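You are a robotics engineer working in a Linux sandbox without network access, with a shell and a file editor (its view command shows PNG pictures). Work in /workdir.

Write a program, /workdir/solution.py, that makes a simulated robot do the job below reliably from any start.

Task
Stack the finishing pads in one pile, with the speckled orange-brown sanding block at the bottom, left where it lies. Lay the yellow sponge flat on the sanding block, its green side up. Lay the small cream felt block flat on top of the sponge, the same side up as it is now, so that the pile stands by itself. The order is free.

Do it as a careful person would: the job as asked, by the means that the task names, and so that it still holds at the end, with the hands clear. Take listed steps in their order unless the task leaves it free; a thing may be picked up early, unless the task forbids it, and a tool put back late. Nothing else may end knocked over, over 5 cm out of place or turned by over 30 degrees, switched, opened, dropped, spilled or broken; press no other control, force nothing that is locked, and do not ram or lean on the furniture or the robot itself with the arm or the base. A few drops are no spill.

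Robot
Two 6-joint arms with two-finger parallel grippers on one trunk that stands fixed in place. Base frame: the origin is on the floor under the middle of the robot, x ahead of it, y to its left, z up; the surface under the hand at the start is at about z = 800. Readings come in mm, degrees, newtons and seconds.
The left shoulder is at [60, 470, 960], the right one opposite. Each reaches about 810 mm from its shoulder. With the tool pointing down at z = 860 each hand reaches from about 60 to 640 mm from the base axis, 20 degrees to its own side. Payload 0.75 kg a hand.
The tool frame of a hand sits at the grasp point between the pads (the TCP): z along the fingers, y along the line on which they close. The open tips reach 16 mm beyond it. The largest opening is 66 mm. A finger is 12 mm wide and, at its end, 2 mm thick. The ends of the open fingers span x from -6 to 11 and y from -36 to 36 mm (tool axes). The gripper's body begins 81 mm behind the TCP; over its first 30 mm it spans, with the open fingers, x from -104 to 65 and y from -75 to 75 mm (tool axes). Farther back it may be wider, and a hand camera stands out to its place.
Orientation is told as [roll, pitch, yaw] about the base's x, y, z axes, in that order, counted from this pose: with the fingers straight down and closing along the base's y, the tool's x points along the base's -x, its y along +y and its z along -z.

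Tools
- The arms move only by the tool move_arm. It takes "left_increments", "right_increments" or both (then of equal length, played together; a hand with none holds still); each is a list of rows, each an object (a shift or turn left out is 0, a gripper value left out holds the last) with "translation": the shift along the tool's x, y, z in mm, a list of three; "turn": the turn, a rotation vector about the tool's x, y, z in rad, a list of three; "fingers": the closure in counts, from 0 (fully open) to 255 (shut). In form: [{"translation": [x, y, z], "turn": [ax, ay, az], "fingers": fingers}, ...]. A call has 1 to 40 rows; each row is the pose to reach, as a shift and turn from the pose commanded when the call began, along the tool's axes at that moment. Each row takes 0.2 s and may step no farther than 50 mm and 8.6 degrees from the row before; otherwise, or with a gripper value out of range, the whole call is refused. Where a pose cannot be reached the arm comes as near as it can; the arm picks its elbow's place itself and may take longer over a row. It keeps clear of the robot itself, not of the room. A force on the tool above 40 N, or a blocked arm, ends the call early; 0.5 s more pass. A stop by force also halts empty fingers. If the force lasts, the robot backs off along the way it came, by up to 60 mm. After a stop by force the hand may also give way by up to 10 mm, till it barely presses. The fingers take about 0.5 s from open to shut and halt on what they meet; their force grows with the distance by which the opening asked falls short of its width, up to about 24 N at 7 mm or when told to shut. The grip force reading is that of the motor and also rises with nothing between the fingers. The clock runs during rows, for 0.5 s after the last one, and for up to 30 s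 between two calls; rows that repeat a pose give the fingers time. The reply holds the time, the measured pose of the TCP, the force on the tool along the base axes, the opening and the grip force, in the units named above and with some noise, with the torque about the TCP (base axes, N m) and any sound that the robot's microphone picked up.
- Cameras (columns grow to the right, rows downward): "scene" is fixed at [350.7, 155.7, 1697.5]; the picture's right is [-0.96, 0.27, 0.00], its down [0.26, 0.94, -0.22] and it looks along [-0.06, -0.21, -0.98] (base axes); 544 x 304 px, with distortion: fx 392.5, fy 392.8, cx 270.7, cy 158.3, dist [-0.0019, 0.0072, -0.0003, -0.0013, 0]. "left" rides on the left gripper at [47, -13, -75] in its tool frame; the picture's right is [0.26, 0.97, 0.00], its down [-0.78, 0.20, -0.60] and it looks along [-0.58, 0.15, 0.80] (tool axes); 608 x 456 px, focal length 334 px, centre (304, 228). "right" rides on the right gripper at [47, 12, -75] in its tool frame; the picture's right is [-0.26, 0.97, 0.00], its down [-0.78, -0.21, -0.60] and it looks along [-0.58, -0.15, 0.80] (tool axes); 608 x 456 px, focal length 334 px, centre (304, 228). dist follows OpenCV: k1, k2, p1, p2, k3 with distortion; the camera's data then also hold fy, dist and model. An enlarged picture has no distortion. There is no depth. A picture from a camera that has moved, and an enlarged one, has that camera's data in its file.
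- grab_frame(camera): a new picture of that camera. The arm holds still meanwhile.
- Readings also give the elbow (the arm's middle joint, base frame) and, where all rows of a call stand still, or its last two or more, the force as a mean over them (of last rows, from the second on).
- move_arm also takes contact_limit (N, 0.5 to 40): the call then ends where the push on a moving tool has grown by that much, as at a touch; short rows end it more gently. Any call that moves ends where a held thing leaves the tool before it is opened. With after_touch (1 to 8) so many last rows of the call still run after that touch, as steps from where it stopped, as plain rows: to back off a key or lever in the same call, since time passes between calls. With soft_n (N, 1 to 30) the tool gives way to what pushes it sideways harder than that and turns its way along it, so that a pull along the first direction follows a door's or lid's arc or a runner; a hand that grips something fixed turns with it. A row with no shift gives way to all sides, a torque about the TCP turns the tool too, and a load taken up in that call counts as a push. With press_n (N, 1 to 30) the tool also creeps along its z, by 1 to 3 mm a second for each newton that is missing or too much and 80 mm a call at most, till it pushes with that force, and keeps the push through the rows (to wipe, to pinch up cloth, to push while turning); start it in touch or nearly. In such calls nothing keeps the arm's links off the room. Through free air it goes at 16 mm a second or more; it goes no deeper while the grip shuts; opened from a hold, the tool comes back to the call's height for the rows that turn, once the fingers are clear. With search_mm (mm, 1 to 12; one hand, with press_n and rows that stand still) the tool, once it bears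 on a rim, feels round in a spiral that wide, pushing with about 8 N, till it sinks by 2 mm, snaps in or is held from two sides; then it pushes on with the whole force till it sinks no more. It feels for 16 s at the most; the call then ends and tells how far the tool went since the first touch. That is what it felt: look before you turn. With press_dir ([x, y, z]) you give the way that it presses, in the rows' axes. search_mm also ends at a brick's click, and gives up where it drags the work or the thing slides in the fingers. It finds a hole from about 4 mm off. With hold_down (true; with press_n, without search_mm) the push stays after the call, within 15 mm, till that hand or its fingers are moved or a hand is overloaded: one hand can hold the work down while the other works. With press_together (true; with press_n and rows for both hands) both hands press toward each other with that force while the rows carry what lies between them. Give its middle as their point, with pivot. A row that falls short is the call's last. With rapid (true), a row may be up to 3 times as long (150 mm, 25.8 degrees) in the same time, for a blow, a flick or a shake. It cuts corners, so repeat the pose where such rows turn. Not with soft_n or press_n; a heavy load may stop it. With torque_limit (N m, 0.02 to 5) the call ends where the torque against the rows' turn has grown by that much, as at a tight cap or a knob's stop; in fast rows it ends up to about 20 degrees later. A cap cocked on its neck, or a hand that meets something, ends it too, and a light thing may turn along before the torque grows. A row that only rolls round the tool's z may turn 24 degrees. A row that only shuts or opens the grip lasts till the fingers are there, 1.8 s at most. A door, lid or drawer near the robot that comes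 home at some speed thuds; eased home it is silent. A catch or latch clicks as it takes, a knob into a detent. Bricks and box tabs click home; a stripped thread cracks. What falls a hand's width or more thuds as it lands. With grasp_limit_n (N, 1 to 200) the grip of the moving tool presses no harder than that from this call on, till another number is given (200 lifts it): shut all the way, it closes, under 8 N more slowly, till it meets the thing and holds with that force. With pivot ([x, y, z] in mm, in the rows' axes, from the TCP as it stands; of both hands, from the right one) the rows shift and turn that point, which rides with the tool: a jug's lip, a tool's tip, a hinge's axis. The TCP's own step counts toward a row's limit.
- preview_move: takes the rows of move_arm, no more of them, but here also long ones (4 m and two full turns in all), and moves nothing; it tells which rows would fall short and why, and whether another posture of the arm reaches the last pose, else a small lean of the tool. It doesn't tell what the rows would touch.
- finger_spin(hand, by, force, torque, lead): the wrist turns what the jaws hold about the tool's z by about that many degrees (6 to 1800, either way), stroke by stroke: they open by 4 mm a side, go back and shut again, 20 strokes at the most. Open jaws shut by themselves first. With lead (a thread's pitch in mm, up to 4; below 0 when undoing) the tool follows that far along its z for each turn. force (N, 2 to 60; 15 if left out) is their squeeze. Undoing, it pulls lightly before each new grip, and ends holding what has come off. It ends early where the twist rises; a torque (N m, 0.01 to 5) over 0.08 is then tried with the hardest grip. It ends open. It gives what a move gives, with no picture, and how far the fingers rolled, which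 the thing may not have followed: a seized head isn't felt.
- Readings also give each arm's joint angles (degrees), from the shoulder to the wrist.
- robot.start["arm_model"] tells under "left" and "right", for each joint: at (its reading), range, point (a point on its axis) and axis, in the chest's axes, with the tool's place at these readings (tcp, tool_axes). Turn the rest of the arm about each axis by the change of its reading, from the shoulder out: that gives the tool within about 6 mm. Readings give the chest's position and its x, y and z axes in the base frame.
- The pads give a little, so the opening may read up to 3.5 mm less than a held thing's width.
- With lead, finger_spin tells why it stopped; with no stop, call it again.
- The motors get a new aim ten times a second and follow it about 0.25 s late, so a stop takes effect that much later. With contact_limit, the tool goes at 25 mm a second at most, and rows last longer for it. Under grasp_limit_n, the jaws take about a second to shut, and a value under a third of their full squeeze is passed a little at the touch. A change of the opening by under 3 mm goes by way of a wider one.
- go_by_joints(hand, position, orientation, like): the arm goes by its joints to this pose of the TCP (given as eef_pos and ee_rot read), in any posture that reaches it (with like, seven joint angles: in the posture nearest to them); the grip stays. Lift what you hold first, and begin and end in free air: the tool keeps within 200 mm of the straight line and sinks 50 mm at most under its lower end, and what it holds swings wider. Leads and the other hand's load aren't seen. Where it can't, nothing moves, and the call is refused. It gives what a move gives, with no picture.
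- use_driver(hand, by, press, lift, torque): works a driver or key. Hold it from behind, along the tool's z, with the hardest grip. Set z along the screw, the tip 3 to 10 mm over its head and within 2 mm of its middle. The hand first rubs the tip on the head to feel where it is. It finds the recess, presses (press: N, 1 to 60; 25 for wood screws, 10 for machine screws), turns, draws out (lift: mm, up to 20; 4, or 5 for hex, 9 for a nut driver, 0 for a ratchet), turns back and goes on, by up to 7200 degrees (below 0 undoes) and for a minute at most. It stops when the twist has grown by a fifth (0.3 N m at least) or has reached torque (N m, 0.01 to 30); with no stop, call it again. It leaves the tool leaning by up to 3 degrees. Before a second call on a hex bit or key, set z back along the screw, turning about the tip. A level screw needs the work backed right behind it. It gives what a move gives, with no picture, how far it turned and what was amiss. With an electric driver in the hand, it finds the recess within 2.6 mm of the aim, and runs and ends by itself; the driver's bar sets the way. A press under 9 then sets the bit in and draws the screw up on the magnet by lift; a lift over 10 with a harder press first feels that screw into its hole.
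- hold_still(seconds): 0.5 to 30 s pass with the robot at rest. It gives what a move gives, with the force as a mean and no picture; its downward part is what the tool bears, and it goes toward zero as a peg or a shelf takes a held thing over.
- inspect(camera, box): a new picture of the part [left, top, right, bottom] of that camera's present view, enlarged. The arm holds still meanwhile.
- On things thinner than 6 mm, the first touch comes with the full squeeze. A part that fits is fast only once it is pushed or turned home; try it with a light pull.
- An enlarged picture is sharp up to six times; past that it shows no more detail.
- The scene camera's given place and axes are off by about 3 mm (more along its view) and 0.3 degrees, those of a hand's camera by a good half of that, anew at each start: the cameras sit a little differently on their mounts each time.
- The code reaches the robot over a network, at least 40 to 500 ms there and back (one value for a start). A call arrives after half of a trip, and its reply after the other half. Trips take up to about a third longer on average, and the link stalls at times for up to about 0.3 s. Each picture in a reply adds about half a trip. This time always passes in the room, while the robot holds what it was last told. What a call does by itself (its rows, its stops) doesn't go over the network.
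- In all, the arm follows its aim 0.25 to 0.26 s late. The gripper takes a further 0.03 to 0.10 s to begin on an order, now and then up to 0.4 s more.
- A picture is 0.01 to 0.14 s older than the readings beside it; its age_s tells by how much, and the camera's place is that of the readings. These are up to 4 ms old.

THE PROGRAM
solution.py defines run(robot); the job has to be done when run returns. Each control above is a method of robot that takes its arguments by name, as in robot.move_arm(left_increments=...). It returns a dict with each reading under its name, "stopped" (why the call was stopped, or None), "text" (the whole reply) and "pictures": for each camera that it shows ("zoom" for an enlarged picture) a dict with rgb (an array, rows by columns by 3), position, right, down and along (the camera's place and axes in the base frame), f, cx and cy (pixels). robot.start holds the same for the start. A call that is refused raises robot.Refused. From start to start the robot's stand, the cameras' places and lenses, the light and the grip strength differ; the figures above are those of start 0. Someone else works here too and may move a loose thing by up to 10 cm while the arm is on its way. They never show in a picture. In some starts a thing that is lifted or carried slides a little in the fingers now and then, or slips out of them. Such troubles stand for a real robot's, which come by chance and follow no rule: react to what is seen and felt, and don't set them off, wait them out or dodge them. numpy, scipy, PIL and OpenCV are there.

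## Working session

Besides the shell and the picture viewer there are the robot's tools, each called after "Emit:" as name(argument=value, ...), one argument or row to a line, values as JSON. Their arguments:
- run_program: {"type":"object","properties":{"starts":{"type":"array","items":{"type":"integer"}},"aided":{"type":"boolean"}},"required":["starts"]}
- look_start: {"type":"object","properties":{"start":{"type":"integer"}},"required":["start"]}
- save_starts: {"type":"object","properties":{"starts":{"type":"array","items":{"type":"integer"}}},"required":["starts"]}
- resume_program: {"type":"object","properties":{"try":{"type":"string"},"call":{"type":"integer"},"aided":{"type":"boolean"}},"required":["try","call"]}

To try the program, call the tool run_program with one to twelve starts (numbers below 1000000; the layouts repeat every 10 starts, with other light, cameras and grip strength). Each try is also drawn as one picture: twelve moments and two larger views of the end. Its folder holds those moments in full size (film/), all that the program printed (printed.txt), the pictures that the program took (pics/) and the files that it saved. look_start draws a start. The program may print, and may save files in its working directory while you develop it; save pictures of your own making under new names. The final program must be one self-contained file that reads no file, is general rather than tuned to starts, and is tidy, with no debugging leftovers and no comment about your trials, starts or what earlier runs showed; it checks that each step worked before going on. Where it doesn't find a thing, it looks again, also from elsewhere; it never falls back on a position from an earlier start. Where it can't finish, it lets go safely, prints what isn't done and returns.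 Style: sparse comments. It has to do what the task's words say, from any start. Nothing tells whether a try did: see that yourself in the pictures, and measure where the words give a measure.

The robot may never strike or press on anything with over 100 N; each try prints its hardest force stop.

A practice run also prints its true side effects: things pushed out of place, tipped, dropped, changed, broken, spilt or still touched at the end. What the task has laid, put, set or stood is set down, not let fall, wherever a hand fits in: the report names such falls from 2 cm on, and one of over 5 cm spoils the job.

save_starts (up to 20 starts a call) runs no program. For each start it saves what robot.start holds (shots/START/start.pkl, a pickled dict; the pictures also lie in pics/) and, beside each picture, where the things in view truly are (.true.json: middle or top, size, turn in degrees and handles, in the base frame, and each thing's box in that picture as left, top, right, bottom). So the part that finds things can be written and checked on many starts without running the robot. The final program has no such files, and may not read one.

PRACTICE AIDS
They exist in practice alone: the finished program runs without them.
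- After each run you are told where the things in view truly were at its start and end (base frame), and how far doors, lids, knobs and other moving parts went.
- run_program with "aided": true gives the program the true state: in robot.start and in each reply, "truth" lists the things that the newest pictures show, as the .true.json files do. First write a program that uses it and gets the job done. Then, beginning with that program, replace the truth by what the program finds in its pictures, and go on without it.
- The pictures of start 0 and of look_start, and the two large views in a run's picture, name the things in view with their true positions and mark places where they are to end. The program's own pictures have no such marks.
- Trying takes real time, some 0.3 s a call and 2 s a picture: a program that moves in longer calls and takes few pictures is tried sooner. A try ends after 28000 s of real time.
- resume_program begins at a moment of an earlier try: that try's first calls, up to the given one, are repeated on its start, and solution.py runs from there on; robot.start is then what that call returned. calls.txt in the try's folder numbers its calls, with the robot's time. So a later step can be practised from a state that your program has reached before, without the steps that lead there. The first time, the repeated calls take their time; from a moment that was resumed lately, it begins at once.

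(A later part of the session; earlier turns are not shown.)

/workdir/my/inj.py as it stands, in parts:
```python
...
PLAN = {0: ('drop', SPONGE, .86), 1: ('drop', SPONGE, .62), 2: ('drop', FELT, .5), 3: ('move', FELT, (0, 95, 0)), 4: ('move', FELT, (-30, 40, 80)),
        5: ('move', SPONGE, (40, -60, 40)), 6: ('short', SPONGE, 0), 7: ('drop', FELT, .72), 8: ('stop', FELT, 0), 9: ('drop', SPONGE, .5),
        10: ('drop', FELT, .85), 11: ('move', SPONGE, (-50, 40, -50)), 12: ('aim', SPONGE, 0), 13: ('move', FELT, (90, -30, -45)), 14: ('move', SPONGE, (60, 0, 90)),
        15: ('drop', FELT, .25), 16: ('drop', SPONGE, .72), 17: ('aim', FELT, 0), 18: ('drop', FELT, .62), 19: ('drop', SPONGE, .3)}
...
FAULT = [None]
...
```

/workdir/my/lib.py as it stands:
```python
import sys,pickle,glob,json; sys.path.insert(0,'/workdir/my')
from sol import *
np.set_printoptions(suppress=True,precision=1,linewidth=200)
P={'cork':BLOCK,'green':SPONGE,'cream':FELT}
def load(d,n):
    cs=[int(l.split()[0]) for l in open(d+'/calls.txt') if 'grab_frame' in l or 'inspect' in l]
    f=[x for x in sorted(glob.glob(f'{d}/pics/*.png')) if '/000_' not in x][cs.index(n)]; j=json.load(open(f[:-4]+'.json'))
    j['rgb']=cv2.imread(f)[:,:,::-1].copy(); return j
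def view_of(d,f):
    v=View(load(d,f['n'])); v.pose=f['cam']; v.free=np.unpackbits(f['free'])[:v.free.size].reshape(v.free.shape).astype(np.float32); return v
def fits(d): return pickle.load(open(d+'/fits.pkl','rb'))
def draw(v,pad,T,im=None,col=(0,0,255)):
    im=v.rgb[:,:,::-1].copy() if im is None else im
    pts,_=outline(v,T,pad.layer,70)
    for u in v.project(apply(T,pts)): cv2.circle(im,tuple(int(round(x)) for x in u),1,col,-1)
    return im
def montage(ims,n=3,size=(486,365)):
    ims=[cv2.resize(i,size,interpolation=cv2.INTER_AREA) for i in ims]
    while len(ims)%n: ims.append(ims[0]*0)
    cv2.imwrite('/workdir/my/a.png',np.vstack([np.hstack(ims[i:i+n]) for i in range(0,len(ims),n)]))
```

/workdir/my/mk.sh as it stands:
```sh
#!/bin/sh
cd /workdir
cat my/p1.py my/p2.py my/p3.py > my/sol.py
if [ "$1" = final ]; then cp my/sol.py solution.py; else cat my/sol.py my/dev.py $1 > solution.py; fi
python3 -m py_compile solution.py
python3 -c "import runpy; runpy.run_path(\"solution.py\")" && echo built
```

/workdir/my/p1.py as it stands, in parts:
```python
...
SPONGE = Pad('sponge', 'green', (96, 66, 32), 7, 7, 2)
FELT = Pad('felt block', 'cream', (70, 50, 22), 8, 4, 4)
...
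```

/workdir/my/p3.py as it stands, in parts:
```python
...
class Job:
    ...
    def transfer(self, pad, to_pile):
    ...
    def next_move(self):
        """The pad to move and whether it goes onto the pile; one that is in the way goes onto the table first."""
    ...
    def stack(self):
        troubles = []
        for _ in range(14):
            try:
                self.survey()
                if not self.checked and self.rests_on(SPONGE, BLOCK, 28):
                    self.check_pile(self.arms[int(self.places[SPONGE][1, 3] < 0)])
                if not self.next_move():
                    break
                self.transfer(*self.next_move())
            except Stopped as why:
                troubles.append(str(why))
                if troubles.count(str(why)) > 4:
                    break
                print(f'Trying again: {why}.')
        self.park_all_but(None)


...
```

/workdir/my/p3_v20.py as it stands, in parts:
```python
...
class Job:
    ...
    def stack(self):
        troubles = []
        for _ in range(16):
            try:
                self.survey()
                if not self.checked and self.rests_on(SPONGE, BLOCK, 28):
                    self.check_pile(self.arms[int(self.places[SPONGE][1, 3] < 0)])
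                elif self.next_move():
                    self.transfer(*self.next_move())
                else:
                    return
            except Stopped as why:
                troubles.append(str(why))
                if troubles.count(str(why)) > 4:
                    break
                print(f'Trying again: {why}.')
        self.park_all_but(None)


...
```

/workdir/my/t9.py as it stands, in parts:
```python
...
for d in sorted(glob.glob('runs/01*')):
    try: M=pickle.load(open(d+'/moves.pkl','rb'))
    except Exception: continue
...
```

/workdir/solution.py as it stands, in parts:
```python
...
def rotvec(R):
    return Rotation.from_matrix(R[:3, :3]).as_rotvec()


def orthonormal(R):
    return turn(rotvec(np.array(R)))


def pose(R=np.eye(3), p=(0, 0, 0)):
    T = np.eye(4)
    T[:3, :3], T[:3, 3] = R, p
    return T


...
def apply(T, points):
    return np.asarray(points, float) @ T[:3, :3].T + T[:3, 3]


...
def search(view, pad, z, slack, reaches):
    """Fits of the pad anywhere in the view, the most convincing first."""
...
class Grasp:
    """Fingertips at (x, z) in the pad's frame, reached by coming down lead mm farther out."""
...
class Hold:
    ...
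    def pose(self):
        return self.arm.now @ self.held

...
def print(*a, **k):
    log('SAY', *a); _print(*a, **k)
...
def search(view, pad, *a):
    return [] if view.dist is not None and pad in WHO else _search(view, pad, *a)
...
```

```bash
cd /workdir && for s in 0 9; do echo == $s; grep -v "miss\|twist" runs/022_start$s/out.txt | grep -B7 -A8 "SAY Trying" | cut -c1-140; done; echo == 2; grep -v "miss\|twist" runs/022_start2/out.txt | grep -A22 "PILE cream" | cut -c1-140 | head -30; echo == 3;  grep "SAY\|plan\|PILE\|truth\|track" runs/022_start3/out.txt | cut -c1-140 | head -50
```

```text
== 0
  3   9.7 search   green m0.95 s1.00 c1.00 at [ 428. -175.  816.] d [-0.3 -1.  -0. ] [ 0.  -0.1  0.3] err [-7.  5. -0.]
  5  14.4 check_pile green m1.00 s0.84 c1.00 at [ 442. -180.  821.] d [-16.7 -15.9 -25.2] [ 0.7  1.1 -3. ] err [ 7. -0.  5.]
  5  14.4 check_pile cork  m0.00 s0.23 c0.00 at [ 442. -181.  790.] d [-0.  0.  0.] [ 0.  0. -0.] err [   7. -181.  -25.]
  5  14.4 check_pile cork  m0.00 s0.21 c0.00 at [ 441. -181.  790.] d [-0.  0.  0.] [-0.  0. -0.] err [   6. -181.  -25.]
  8  22.0 check_pile green m1.00 s1.00 c1.00 at [ 438. -193.  817.] d [-29.4 -11.8 -28.7] [-2.6 -0.2  0.4] err [  3. -13.   1.]
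  8  22.0 check_pile cork  m0.00 s0.23 c0.00 at [ 439. -193.  786.] d [-0.   0.1 -0. ] [-0.  0.  0.] err [   4. -193.  -29.]
  8  22.0 check_pile cork  m0.00 s0.23 c0.00 at [ 439. -193.  786.] d [ 0.  0. -0.] [ 0.  0. -0.] err [   4. -193.  -29.]
  8  22.0 SAY Trying again: the sanding block does not lie in the pile.
 10  27.0 search   cream m1.00 s1.00 c1.00 at [430. 182. 811.] d [-0.4  0.5 -0. ] [0.  0.  0.2] err [-5.  2. -0.]
 10  27.0 search   cream m0.75 s1.00 c0.96 at [ 585. -445.  811.] d [ 0.7 -2.  -0. ] [-0.  0.  8.] err [ 150. -625.   -0.]
 21  49.6 find_near green m1.00 s1.00 c1.00 at [ 443. -179.  819.] d [-1.   5.8  3.2] [-0.6 -1.2 -2.7] err [8. 1. 3.]
 26  58.8 find_near cork  m0.49 s1.00 c0.75 at [438.  36. 818.] d [-6.7  0.3  3.5] [ 1.2 -0.2  0.2] err [ 3. 36.  3.]
 26  58.8 find_near cork  m0.48 s1.00 c0.66 at [438.  37. 816.] d [-2.6  0.2 -8.7] [  1.4 -10.3   0.1] err [ 3. 37.  1.]
 26  58.8 find_near cork  m0.40 s1.00 c0.64 at [437.  50. 824.] d [ 7.3  0.9 -1.7] [4.5 9.9 0.2] err [ 2. 50.  9.]
 26  58.8 find_near cork  m0.47 s1.00 c0.66 at [438.  40. 818.] d [-2.6 -2.  -5. ] [-0.3  1.4 -0.5] err [ 3. 40.  3.]
 26  58.8 find_near cork  m0.48 s1.00 c0.75 at [439.  33. 818.] d [-10.    1.4  -5.3] [10.1  0.6  0.6] err [ 4. 33.  3.]
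== 9
  3   9.6 search   green m1.00 s1.00 c1.00 at [ 426. -186.  816.] d [-0.8  1.5 -0. ] [-0.  -0.  -0.2] err [-9. -6. -0.]
  5  14.1 check_pile green m1.00 s1.00 c1.00 at [ 439. -181.  814.] d [ -3.   -6.2 -31.6] [ 0.5  0.8 -2.8] err [ 4. -1. -2.]
  5  14.1 check_pile cork  m0.00 s0.24 c0.00 at [ 438. -184.  783.] d [-1.8  0.  -0. ] [ 0.   0.  -0.2] err [   3. -184.  -32.]
  5  14.1 check_pile cork  m0.00 s0.23 c0.00 at [ 438. -183.  783.] d [-1.2  0.  -0. ] [ 0.   0.  -0.1] err [   3. -183.  -32.]
  8  21.4 check_pile green m1.00 s0.98 c1.00 at [ 434. -173.  798.] d [  5.   -1.5 -48. ] [-2.3 -5.  -3.9] err [ -1.   7. -18.]
  8  21.4 check_pile cork  m0.00 s0.24 c0.00 at [ 435. -171.  767.] d [0. 0. 0.] [0. 0. 0.] err [   0. -171.  -48.]
  8  21.4 check_pile cork  m0.00 s0.24 c0.00 at [ 435. -171.  767.] d [0. 0. 0.] [0. 0. 0.] err [   0. -171.  -48.]
  8  21.4 SAY Trying again: the sanding block does not lie in the pile.
 10  26.4 search   cream m1.00 s1.00 c1.00 at [429. 176. 811.] d [ 0.3 -1.2 -0. ] [ 0.   0.  -0.2] err [-6. -4. -0.]
 10  26.4 search   cream m0.78 s0.71 c0.82 at [ 575. -297.  811.] d [-1.   3.2  0. ] [ 0.   0.  -2.8] err [ 140. -477.    0.]
 14  34.8 find_near cork  m0.46 s0.85 c0.68 at [426.  52. 811.] d [  2.7 -19.8  -3.6] [-0.2 -2.  -5.6] err [-9. 52. -4.]
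 14  34.8 find_near cork  m1.00 s0.96 c1.00 at [422.   6. 807.] d [-35.9 -15.9 -29.9] [ -1.9 -25.2  -5.7] err [-13.   6.  -8.]
 14  34.8 find_near cork  m0.45 s0.84 c0.69 at [425.  58. 819.] d [  6.6 -18.6  -7.2] [ 2.9  8.1 -4.1] err [-10.  58.   4.]
 14  34.8 find_near cork  m0.52 s0.89 c0.85 at [425.  37. 819.] d [-12.5 -18.4   4.1] [ 5.6 -5.2 -3.5] err [-10.  37.   4.]
 14  34.8 find_near cork  m1.00 s0.96 c1.00 at [423.   5. 807.] d [-44.   -7.9 -21.2] [20.4 -4.  -6.3] err [-12.   5.  -8.]
 14  34.8 search   cork  m1.00 s0.96 c1.00 at [422.   6. 807.] d [-8.5 -3.4 -7.7] [-2.2 -5.7  4.8] err [-13.   6.  -8.]
== 2
 70 110.9 PILE cream [ 0.3  3.8 27. ] tilt 0.0 true [ 1.  2. 27.]
 72 115.2 search   cork  m0.75 s1.00 c0.91 at [741. 449. 815.] d [16.8 -3.9  0. ] [-0.   0.   2.7] err [306. 499.   0.]
 72 115.2 search   cork  m0.75 s1.00 c0.92 at [742. 451. 815.] d [-17.6  -6.1  -0. ] [-0.  -0.  -7.1] err [307. 501.  -0.]
 76 123.7 find_near cream m0.32 s1.00 c0.96 at [464.  73. 805.] d [-4.   2.4 -5.7] [-3.  -3.1  9.2] err [ 29. 121. -68.]
 76 123.7 find_near cream m0.31 s1.00 c0.97 at [463.  74. 802.] d [  2.7   3.8 -16.9] [ 0.4 -0.  13.9] err [ 28. 122. -71.]
 76 123.7 find_near cream m0.35 s1.00 c0.97 at [466.  69. 808.] d [-12.    1.1  -7.3] [-3.2 -3.7  5.3] err [ 31. 117. -65.]
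 76 123.7 find_near cream m0.34 s1.00 c0.97 at [462.  72. 812.] d [-4.5  1.8 -8.6] [ 2.1  1.3 10.2] err [ 27. 120. -61.]
 76 123.7 find_near cream m0.41 s1.00 c0.97 at [469.  68. 823.] d [-10.1  -2.6   2.7] [ 0.9 -9.3  4.8] err [ 34. 116. -50.]
 76 123.7 search   cream m0.27 s0.79 c0.96 at [498.  -3. 800.] d [ -1.    3.6 -11.4] [-11.    3.5  -1. ] err [ 63.  45. -73.]
 76 123.7 search   cream m0.95 s0.40 c0.86 at [416. -90. 817.] d [0.4 1.4 5.7] [ 6.3 -0.8 -5.7] err [-19. -42. -56.]
 76 123.7 search   cream m0.26 s0.49 c1.00 at [502. 268. 811.] d [ 1.1 -1.3  0.5] [1.7 1.3 4.2] err [ 67. 316. -62.]
 78 127.7 find_near cream m0.42 s1.00 c0.98 at [248. 157. 819.] d [7.9 1.  7.9] [ -0.    0.3 -29.3] err [-187.  205.  -54.]
 78 127.7 find_near cream m0.46 s1.00 c0.99 at [248. 144. 821.] d [-4.6  7.3  0.3] [  2.2   7.5 -21.4] err [-187.  192.  -52.]
 78 127.7 find_near cream m0.44 s1.00 c0.99 at [247. 152. 826.] d [5.4 4.1 5.8] [  7.4   4.7 -31. ] err [-188.  200.  -47.]
 78 127.7 find_near cream m0.22 s1.00 c1.00 at [248. 152. 829.] d [2.5 7.2 7.7] [  0.9   0.7 -16.8] err [-187.  200.  -44.]
 78 127.7 find_near cream m0.40 s1.00 c0.98 at [248. 158. 834.] d [ 8.6 -6.1 14.1] [-10.5  18.6 -22.1] err [-187.  206.  -39.]
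 78 127.7 search   cream m0.44 s0.52 c0.99 at [257.  51. 815.] d [1.1 4.7 4. ] [-0.3  2.9  0.6] err [-178.   99.  -58.]
 78 127.7 search   cream m0.43 s1.00 c1.00 at [248. 148. 821.] d [0.8 4.4 9.9] [ 1.7  1.7 -9.1] err [-187.  196.  -52.]
 78 127.7 search   cream m0.24 s1.00 c0.97 at [257. 195. 828.] d [ 1.1  2.6 16.7] [ 0.3 -1.2 -0.6] err [-178.  243.  -45.]
 82 135.2 find_near cream m0.26 s1.00 c0.78 at [ 424. -107.  805.] d [-6.  -3.4 -6.2] [-1.1 -3.6  0.5] err [-11. -59. -68.]
 82 135.2 find_near cream m0.26 s1.00 c0.87 at [ 423. -106.  803.] d [  0.6  -2.6 -16.6] [-0.9 -0.8  1.1] err [-12. -58. -70.]
 82 135.2 find_near cream m0.58 s1.00 c1.00 at [423. -97. 802.] d [ -1.5  -2.6 -17. ] [  1.7 -29.5  -3.9] err [-12. -49. -71.]
 82 135.2 find_near cream m0.35 s1.00 c0.86 at [ 413. -104.  798.] d [ -3.5  -2.2 -22.4] [19.9  6.8 -3.7] err [-22. -56. -75.]
== 3
 23  53.2 SAY Trying again: the sanding block does not lie in the pile.
 47 106.3 plan right 33 50 [433.  -5. 846.] yaw 96 stretch 569
 62 135.8       truth sponge [433.0, -181.0, 816.0]   [829, 829, 830, 829]
 63 138.3       truth sponge [435.0, -182.0, 828.0]   [827, 829, 830, 828]
 64 138.3       truth sponge [435.0, -181.0, 829.0]   [827, 830, 830, 827]
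 64 138.3 track    green m0.89 s0.51 c1.00 at [ 434. -184.  826.] d [ -1.2   0.5 -12.9] [ -0.4 -14.3   0.2] err [-1. -3. -3.]
 65 138.3       truth sponge [436.0, -182.0, 829.0]   [827, 830, 831, 827]
 65 138.3 track    green m1.00 s0.52 c1.00 at [ 434. -184.  827.] d [ 1.6 -0.1 -0.1] [ 0.6 -2.8 -0.1] err [-2. -2. -2.]
 66 142.4       truth sponge [433.0, -187.0, 822.0]   [828, 817, 817, 828]
 67 144.6       truth sponge [437.0, -184.0, 817.0]   [829, 805, 806, 829]
 68 146.3       truth sponge [437.0, -183.0, 816.0]   [829, 829, 829, 829]
 70 151.0 SAY Trying again: the sponge slips in the fingers.
 95 203.7 plan right 33 50 [433.  -5. 846.] yaw 96 stretch 564
110 232.5       truth sponge [436.0, -184.0, 816.0]   [829, 829, 829, 829]
111 234.9       truth sponge [437.0, -184.0, 828.0]   [828, 828, 828, 828]
112 234.9 track    green m0.87 s0.50 c1.00 at [ 436. -187.  826.] d [ -1.1   0.5 -11.5] [ -0.5 -12.8   0.4] err [-1. -3. -2.]
113 234.9 track    green m0.89 s0.51 c1.00 at [ 436. -187.  826.] d [-0.1  0.  -0.9] [ 0.3 -1.6 -0.2] err [-1. -3. -2.]
114 238.8       truth sponge [439.0, -186.0, 822.0]   [816, 817, 828, 828]
115 241.0       truth sponge [436.0, -190.0, 817.0]   [829, 805, 806, 829]
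116 242.5       truth sponge [436.0, -189.0, 816.0]   [817, 829, 829, 829]
118 247.1 SAY Trying again: the sponge slips in the fingers.
143 299.0 plan right 33 50 [433.  -5. 846.] yaw 96 stretch 563
158 327.6       truth sponge [435.0, -190.0, 816.0]   [829, 803, 829, 829]
159 329.5       truth sponge [436.0, -191.0, 838.0]   [849, 826, 826, 849]
160 329.5 track    green m1.02 s0.34 c1.00 at [ 434. -192.  836.] d [ 0.2  0.3 -1.1] [-0.1 -0.   0.5] err [-2. -1. -2.]
161 334.3       truth sponge [435.0, -26.0, 859.0]   [869, 872, 848, 870]
162 334.3 track    green m0.98 s0.34 c1.00 at [439. -24. 859.] d [-0.2 -0.  -0. ] [-0.1  0.1  0.1] err [4. 2. 0.]
163 337.2       truth sponge [435.0, -1.0, 855.0]   [865, 868, 844, 866]
164 337.2 track    green m1.00 s0.34 c1.00 at [439.   2. 855.] d [ 0. -0.  0.] [-0.1  0.  -0. ] err [4. 3. 0.]
165 339.8       truth sponge [434.0, 0.0, 847.0]   [859, 835, 836, 859]
170 348.7 PILE green [-1.7  2.4 31. ] tilt 0.0 true [-1.  0. 31.]
185 382.6 PILE green [-1.8  2.3 31. ] tilt 0.0 true [-1.  0. 31.]
185 382.6 plan left 25 8 [425.  -0. 873.] yaw -84 stretch 544
201 411.3       truth hard f [438.0, 180.0, 834.0] -89.0 0 []
202 411.3 track    cream m0.90 s0.79 c0.50 at [440. 180. 839.] d [-1.2 -0.2 -0.2] [-0.2  0.1  0.3] err [2. 0. 5.]
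203 416.7       truth hard f [451.0, -4.0, 891.0] -90.0 1 []
204 416.7 track    cream m0.93 s0.79 c0.66 at [451.  -4. 897.] d [-0.1  0.1  0.2] [-0.  -0.4 -0.3] err [-0.  0.  5.]
205 419.4       truth hard f [430.0, -2.0, 888.0] -90.0 0 []
206 419.4 track    cream m0.94 s0.79 c0.67 at [429.  -2. 894.] d [ 0.1 -0.   0. ] [0.1 1.  0.1] err [-1. -0.  6.]
207 422.1       truth hard f [431.0, -2.0, 877.0] -91.0 1 []
208 423.8       truth hard f [431.0, -2.0, 873.0] -91.0 0 []
212 429.7 PILE green [-1.6 -1.8 31. ] tilt 0.0 true [-1.  0. 31.]
212 429.7 PILE cream [-3.  -0.9 27. ] tilt 0.0 true [-3. -2. 27.]
233 478.4 SAY Trying again: the sponge is not in sight.
248 514.9 SAY Trying again: the sponge is not in sight.
263 551.8 SAY Trying again: the sponge is not in sight.
278 588.7 SAY Trying again: the sponge is not in sight.
294 630.1 SAY Not done: the sponge is not known to lie on the sanding block.
294 630.1 SAY Not done: the felt block is not known to lie on the sponge.
```

```bash
cd /workdir && python3 - <<'EOF'
s=open('my/p3.py').read()
old='''                if not self.next_move():
                    break
                self.transfer(*self.next_move())
'''
new='''                if self.next_move():
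                    self.transfer(*self.next_move())
                if self.checked and not self.next_move():
                    break
'''
assert old in s
open('my/p3.py','w').write(s.replace(old,new))
EOF
my/mk.sh; grep -c "sponge slips\|sponge is not in the fingers" runs/01[3-9]*/printed.txt runs/02*/printed.txt | grep -v ":0"; ls -d runs/01[3-9]* runs/02* | wc -l; grep -v "search\|find_near" runs/022_start3/out.txt | awk '($1>=55 && $1<=66) || ($1>=103 && $1<=113) || ($1>=151 && $1<=160)' | cut -c1-150
```

```text
built
runs/017_start17/printed.txt:1
runs/018_start5/printed.txt:1
runs/018_start9/printed.txt:1
runs/019_start120/printed.txt:1
runs/022_start3/printed.txt:2
77
 56 123.9    twist [ 1.6 -0.1  1.4] shift [-3.5 -2.1  5.9] 0.98
 57 127.4    miss right approach [ 1.3 -1.   1.1] [-0.3  0.3 -0.2] stretch 441
 58 127.4 approach green m1.00 s0.66 c1.00 at [ 433. -181.  814.] d [-0.4  2.2  0.7] [-0.  -0.2 -0. ] err [-2. -1. -2.]
 60 130.4 approach green m1.02 s0.46 c1.00 at [ 433. -182.  814.] d [-1.  -0.1  0.2] [-0.   0.3  0.1] err [-2. -2. -2.]
 62 135.8       truth sponge [433.0, -181.0, 816.0]   [829, 829, 830, 829]
 63 138.3       truth sponge [435.0, -182.0, 828.0]   [827, 829, 830, 828]
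 63 138.3    miss right move [ 2.5 -0.2  2.1] [-0.1  0.1  0.3] stretch 430
 64 138.3       truth sponge [435.0, -181.0, 829.0]   [827, 830, 830, 827]
 64 138.3 track    green m0.89 s0.51 c1.00 at [ 434. -184.  826.] d [ -1.2   0.5 -12.9] [ -0.4 -14.3   0.2] err [-1. -3. -3.]
 65 138.3       truth sponge [436.0, -182.0, 829.0]   [827, 830, 831, 827]
 65 138.3 track    green m1.00 s0.52 c1.00 at [ 434. -184.  827.] d [ 1.6 -0.1 -0.1] [ 0.6 -2.8 -0.1] err [-2. -2. -2.]
 66 142.4       truth sponge [433.0, -187.0, 822.0]   [828, 817, 817, 828]
 66 142.4    miss right move [-3.4 -1.8  1.7] [ 0.3 -0.2 -0.2] stretch 462
104 221.2    twist [ 1.9 -0.1  1.6] shift [-3.5 -2.1  5.9] 0.98
105 224.7    miss right approach [ 2.7  1.5 -0.9] [-0.4 -0.1 -0.1] stretch 442
106 224.7 approach green m1.00 s0.64 c1.00 at [ 435. -184.  814.] d [-0.3  2.3  0.9] [-0.  -0.   0.1] err [-2. -1. -2.]
107 227.4    miss right approach [-1.9  1.4 -0.1] [ 0.2 -0.   0. ] stretch 434
108 227.4 approach green m0.98 s0.45 c1.00 at [ 435. -185.  815.] d [-1.1 -0.6  0.3] [0.  0.2 0. ] err [-2. -2. -1.]
110 232.5       truth sponge [436.0, -184.0, 816.0]   [829, 829, 829, 829]
111 234.9       truth sponge [437.0, -184.0, 828.0]   [828, 828, 828, 828]
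112 234.9 track    green m0.87 s0.50 c1.00 at [ 436. -187.  826.] d [ -1.1   0.5 -11.5] [ -0.5 -12.8   0.4] err [-1. -3. -2.]
113 234.9 track    green m0.89 s0.51 c1.00 at [ 436. -187.  826.] d [-0.1  0.  -0.9] [ 0.3 -1.6 -0.2] err [-1. -3. -2.]
152 316.6    twist [ 1.7 -0.2  1.5] shift [-3.5 -2.1  5.9] 0.98
154 320.2 approach green m1.00 s0.64 c1.00 at [ 433. -191.  814.] d [-0.6  2.4  0.8] [-0.  -0.1 -0.1] err [-3. -2. -2.]
156 322.9 approach green m0.98 s0.44 c0.99 at [ 434. -191.  815.] d [-0.7 -0.5  0.5] [-0.1  0.2  0.2] err [-2. -2. -1.]
157 326.1    miss right move [0.4 1.7 1.1] [-0.1  0.   0.1] stretch 422
158 327.6       truth sponge [435.0, -190.0, 816.0]   [829, 803, 829, 829]
159 329.5       truth sponge [436.0, -191.0, 838.0]   [849, 826, 826, 849]
160 329.5 track    green m1.02 s0.34 c1.00 at [ 434. -192.  836.] d [ 0.2  0.3 -1.1] [-0.1 -0.   0.5] err [-2. -1. -2.]
```

```bash
cd /workdir && cat > my/t35.py <<'EOF'
from lib import *
d='runs/022_start3'; F=fits(d); ims=[]
for ns in ((60,108,156),(64,112,160)):
    for n in ns:
        f=[f for f in F if f['n']==n][-1]; v=view_of(d,f); im=draw(v,SPONGE,f['pose'],col=(0,255,255)); cv2.putText(im,str(n),(5,25),0,.8,(0,0,255),2); ims.append(im)
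montage(ims)
M=pickle.load(open(d+'/moves.pkl','rb'))
EOF
python3 my/t35.py
```

```text
(no output)
```

View /workdir/my/a.png

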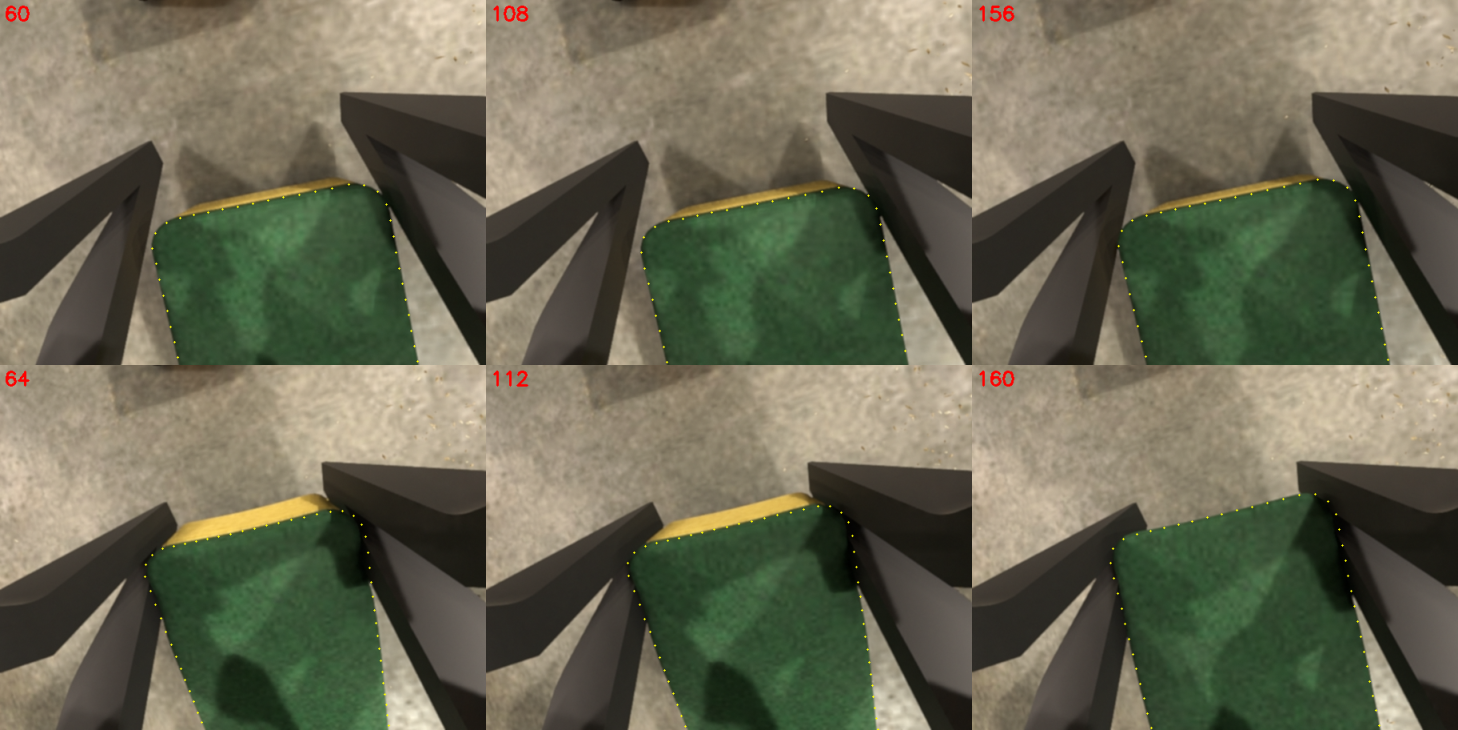

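```bash
cd /workdir && cat > my/t36.py <<'EOF'
from lib import *
import re, os
rows=[]
for d in sorted(glob.glob('runs/01[3-9]*')+glob.glob('runs/02*')):
    if not os.path.exists(d+'/fits.pkl'): continue
    src=open(d+'/solution.py').read()
    if 'Grasp(lean, 50, -9, 16, 38)' not in src: continue
    F=fits(d); L=open(d+'/out.txt').read().split('\n')
    for i,f in enumerate(F):
        if f['who']=='track' and f['pad']=='green' and F[i-1]['who']=='approach':
            tw=[l for l in L if 'twist' in l and int(l.split()[0])<f['n']][-1]
            sh=np.array(re.search(r'shift \[(.*?)\]',tw).group(1).split(),float)
            pl=[l for l in L if ' plan ' in l and int(l.split()[0])<f['n']][-1].split(); hand,lean=pl[3],int(pl[4])
            j=json.load(open(d+f'/pics/000_{hand}.json'))
            s=1 if hand=='right' else -1
            mount=pose(orthonormal(np.array([[-.26*s,.97,0],[-.78,-.205*s,-.6],[-.58,-.15*s,.8]]).T),(47,12.5*s,-75))
            now=f['cam']@inv(mount)@pose(p=-sh)
            tip=apply(inv(f['guess'])@now,(-1.2,0,15.5)); tip2=apply(inv(f['pose'])@now,(-1.2,0,15.5))
            D=inv(f['guess'])@f['pose']
            rows.append((np.degrees(rotvec(D))[1],D[2,3],D[0,3],tip[0],tip[2],tip2[0],tip2[2],lean,d[5:]))
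rows.sort()
print(len(rows)); print('pitch dz dx | tip x z before | after | lean')
for r in rows[:16]: print('%.1f %.1f %.1f | %.1f %.1f | %.1f %.1f | %d %s'%r)
A=np.array([r[:8] for r in rows]); ok=A[:,0]>-3
print('ok',ok.sum(),'mean',A[ok].mean(0),'sd',A[ok].std(0)); print('slip',(~ok).sum(),A[~ok].mean(0),A[~ok].std(0))
EOF
python3 my/t36.py
```

```text
41
pitch dz dx | tip x z before | after | lean
-19.6 -14.3 -2.3 | 47.9 -9.3 | 48.9 -12.2 | 28 018_start9
-14.3 -12.9 -1.2 | 50.3 -7.3 | 51.3 -7.3 | 33 022_start3
-12.8 -11.5 -1.1 | 49.8 -7.8 | 50.4 -7.6 | 33 022_start3
-10.6 -8.0 -1.0 | 49.4 -8.6 | 49.5 -9.8 | 33 019_start120
-4.5 -5.3 -1.4 | 49.4 -8.6 | 50.5 -7.2 | 28 018_start9
-3.2 -3.5 -4.7 | 51.0 -8.9 | 55.4 -8.5 | 33 019_start110
-2.0 -2.1 -0.6 | 50.9 -8.8 | 51.3 -8.4 | 28 022_start2
-1.8 -1.8 -1.6 | 51.3 -8.2 | 52.6 -8.1 | 28 018_start14
-1.8 -1.9 -0.5 | 49.5 -7.8 | 49.8 -7.5 | 28 018_start14
-1.8 -1.9 -3.0 | 49.3 -10.0 | 52.0 -9.8 | 28 019_start118
-1.6 -2.0 -0.1 | 49.7 -10.2 | 49.5 -9.5 | 28 018_start5
-1.3 -1.7 -0.5 | 49.8 -8.5 | 50.1 -7.9 | 28 018_start8
-1.2 -1.9 0.2 | 50.7 -9.5 | 50.3 -8.6 | 28 018_start11
-1.1 -1.5 0.1 | 50.6 -8.0 | 50.3 -7.4 | 28 019_start115
-1.0 -22.8 1.8 | 49.9 -9.3 | 48.3 12.6 | 28 018_start5
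-1.0 -2.1 -0.3 | 50.5 -8.1 | 50.7 -6.8 | 28 018_start11
ok 35 mean [-0.7 -2.  -0.4 50.2 -8.2 50.5 -6.8 31.1] sd [0.5 3.6 1.  0.6 1.  1.  3.6 2.4]
slip 6 [-10.8  -9.2  -2.   49.6  -8.4  51.   -8.8  31.3] [5.6 4.  1.3 1.  0.7 2.1 1.8 2.4]
```

```bash
cd /workdir && { cat my/inj.py; cat <<'EOF'
PLAN[2] = ('blind', FELT, 0)
_search = search
def search(view, pad, *a):
    return [] if view.dist is not None and FAULT[0] and FAULT[0][0] == 'blind' and pad is FELT else _search(view, pad, *a)
EOF
} > my/inj3.py && my/mk.sh my/inj3.py
```

```text
built
```

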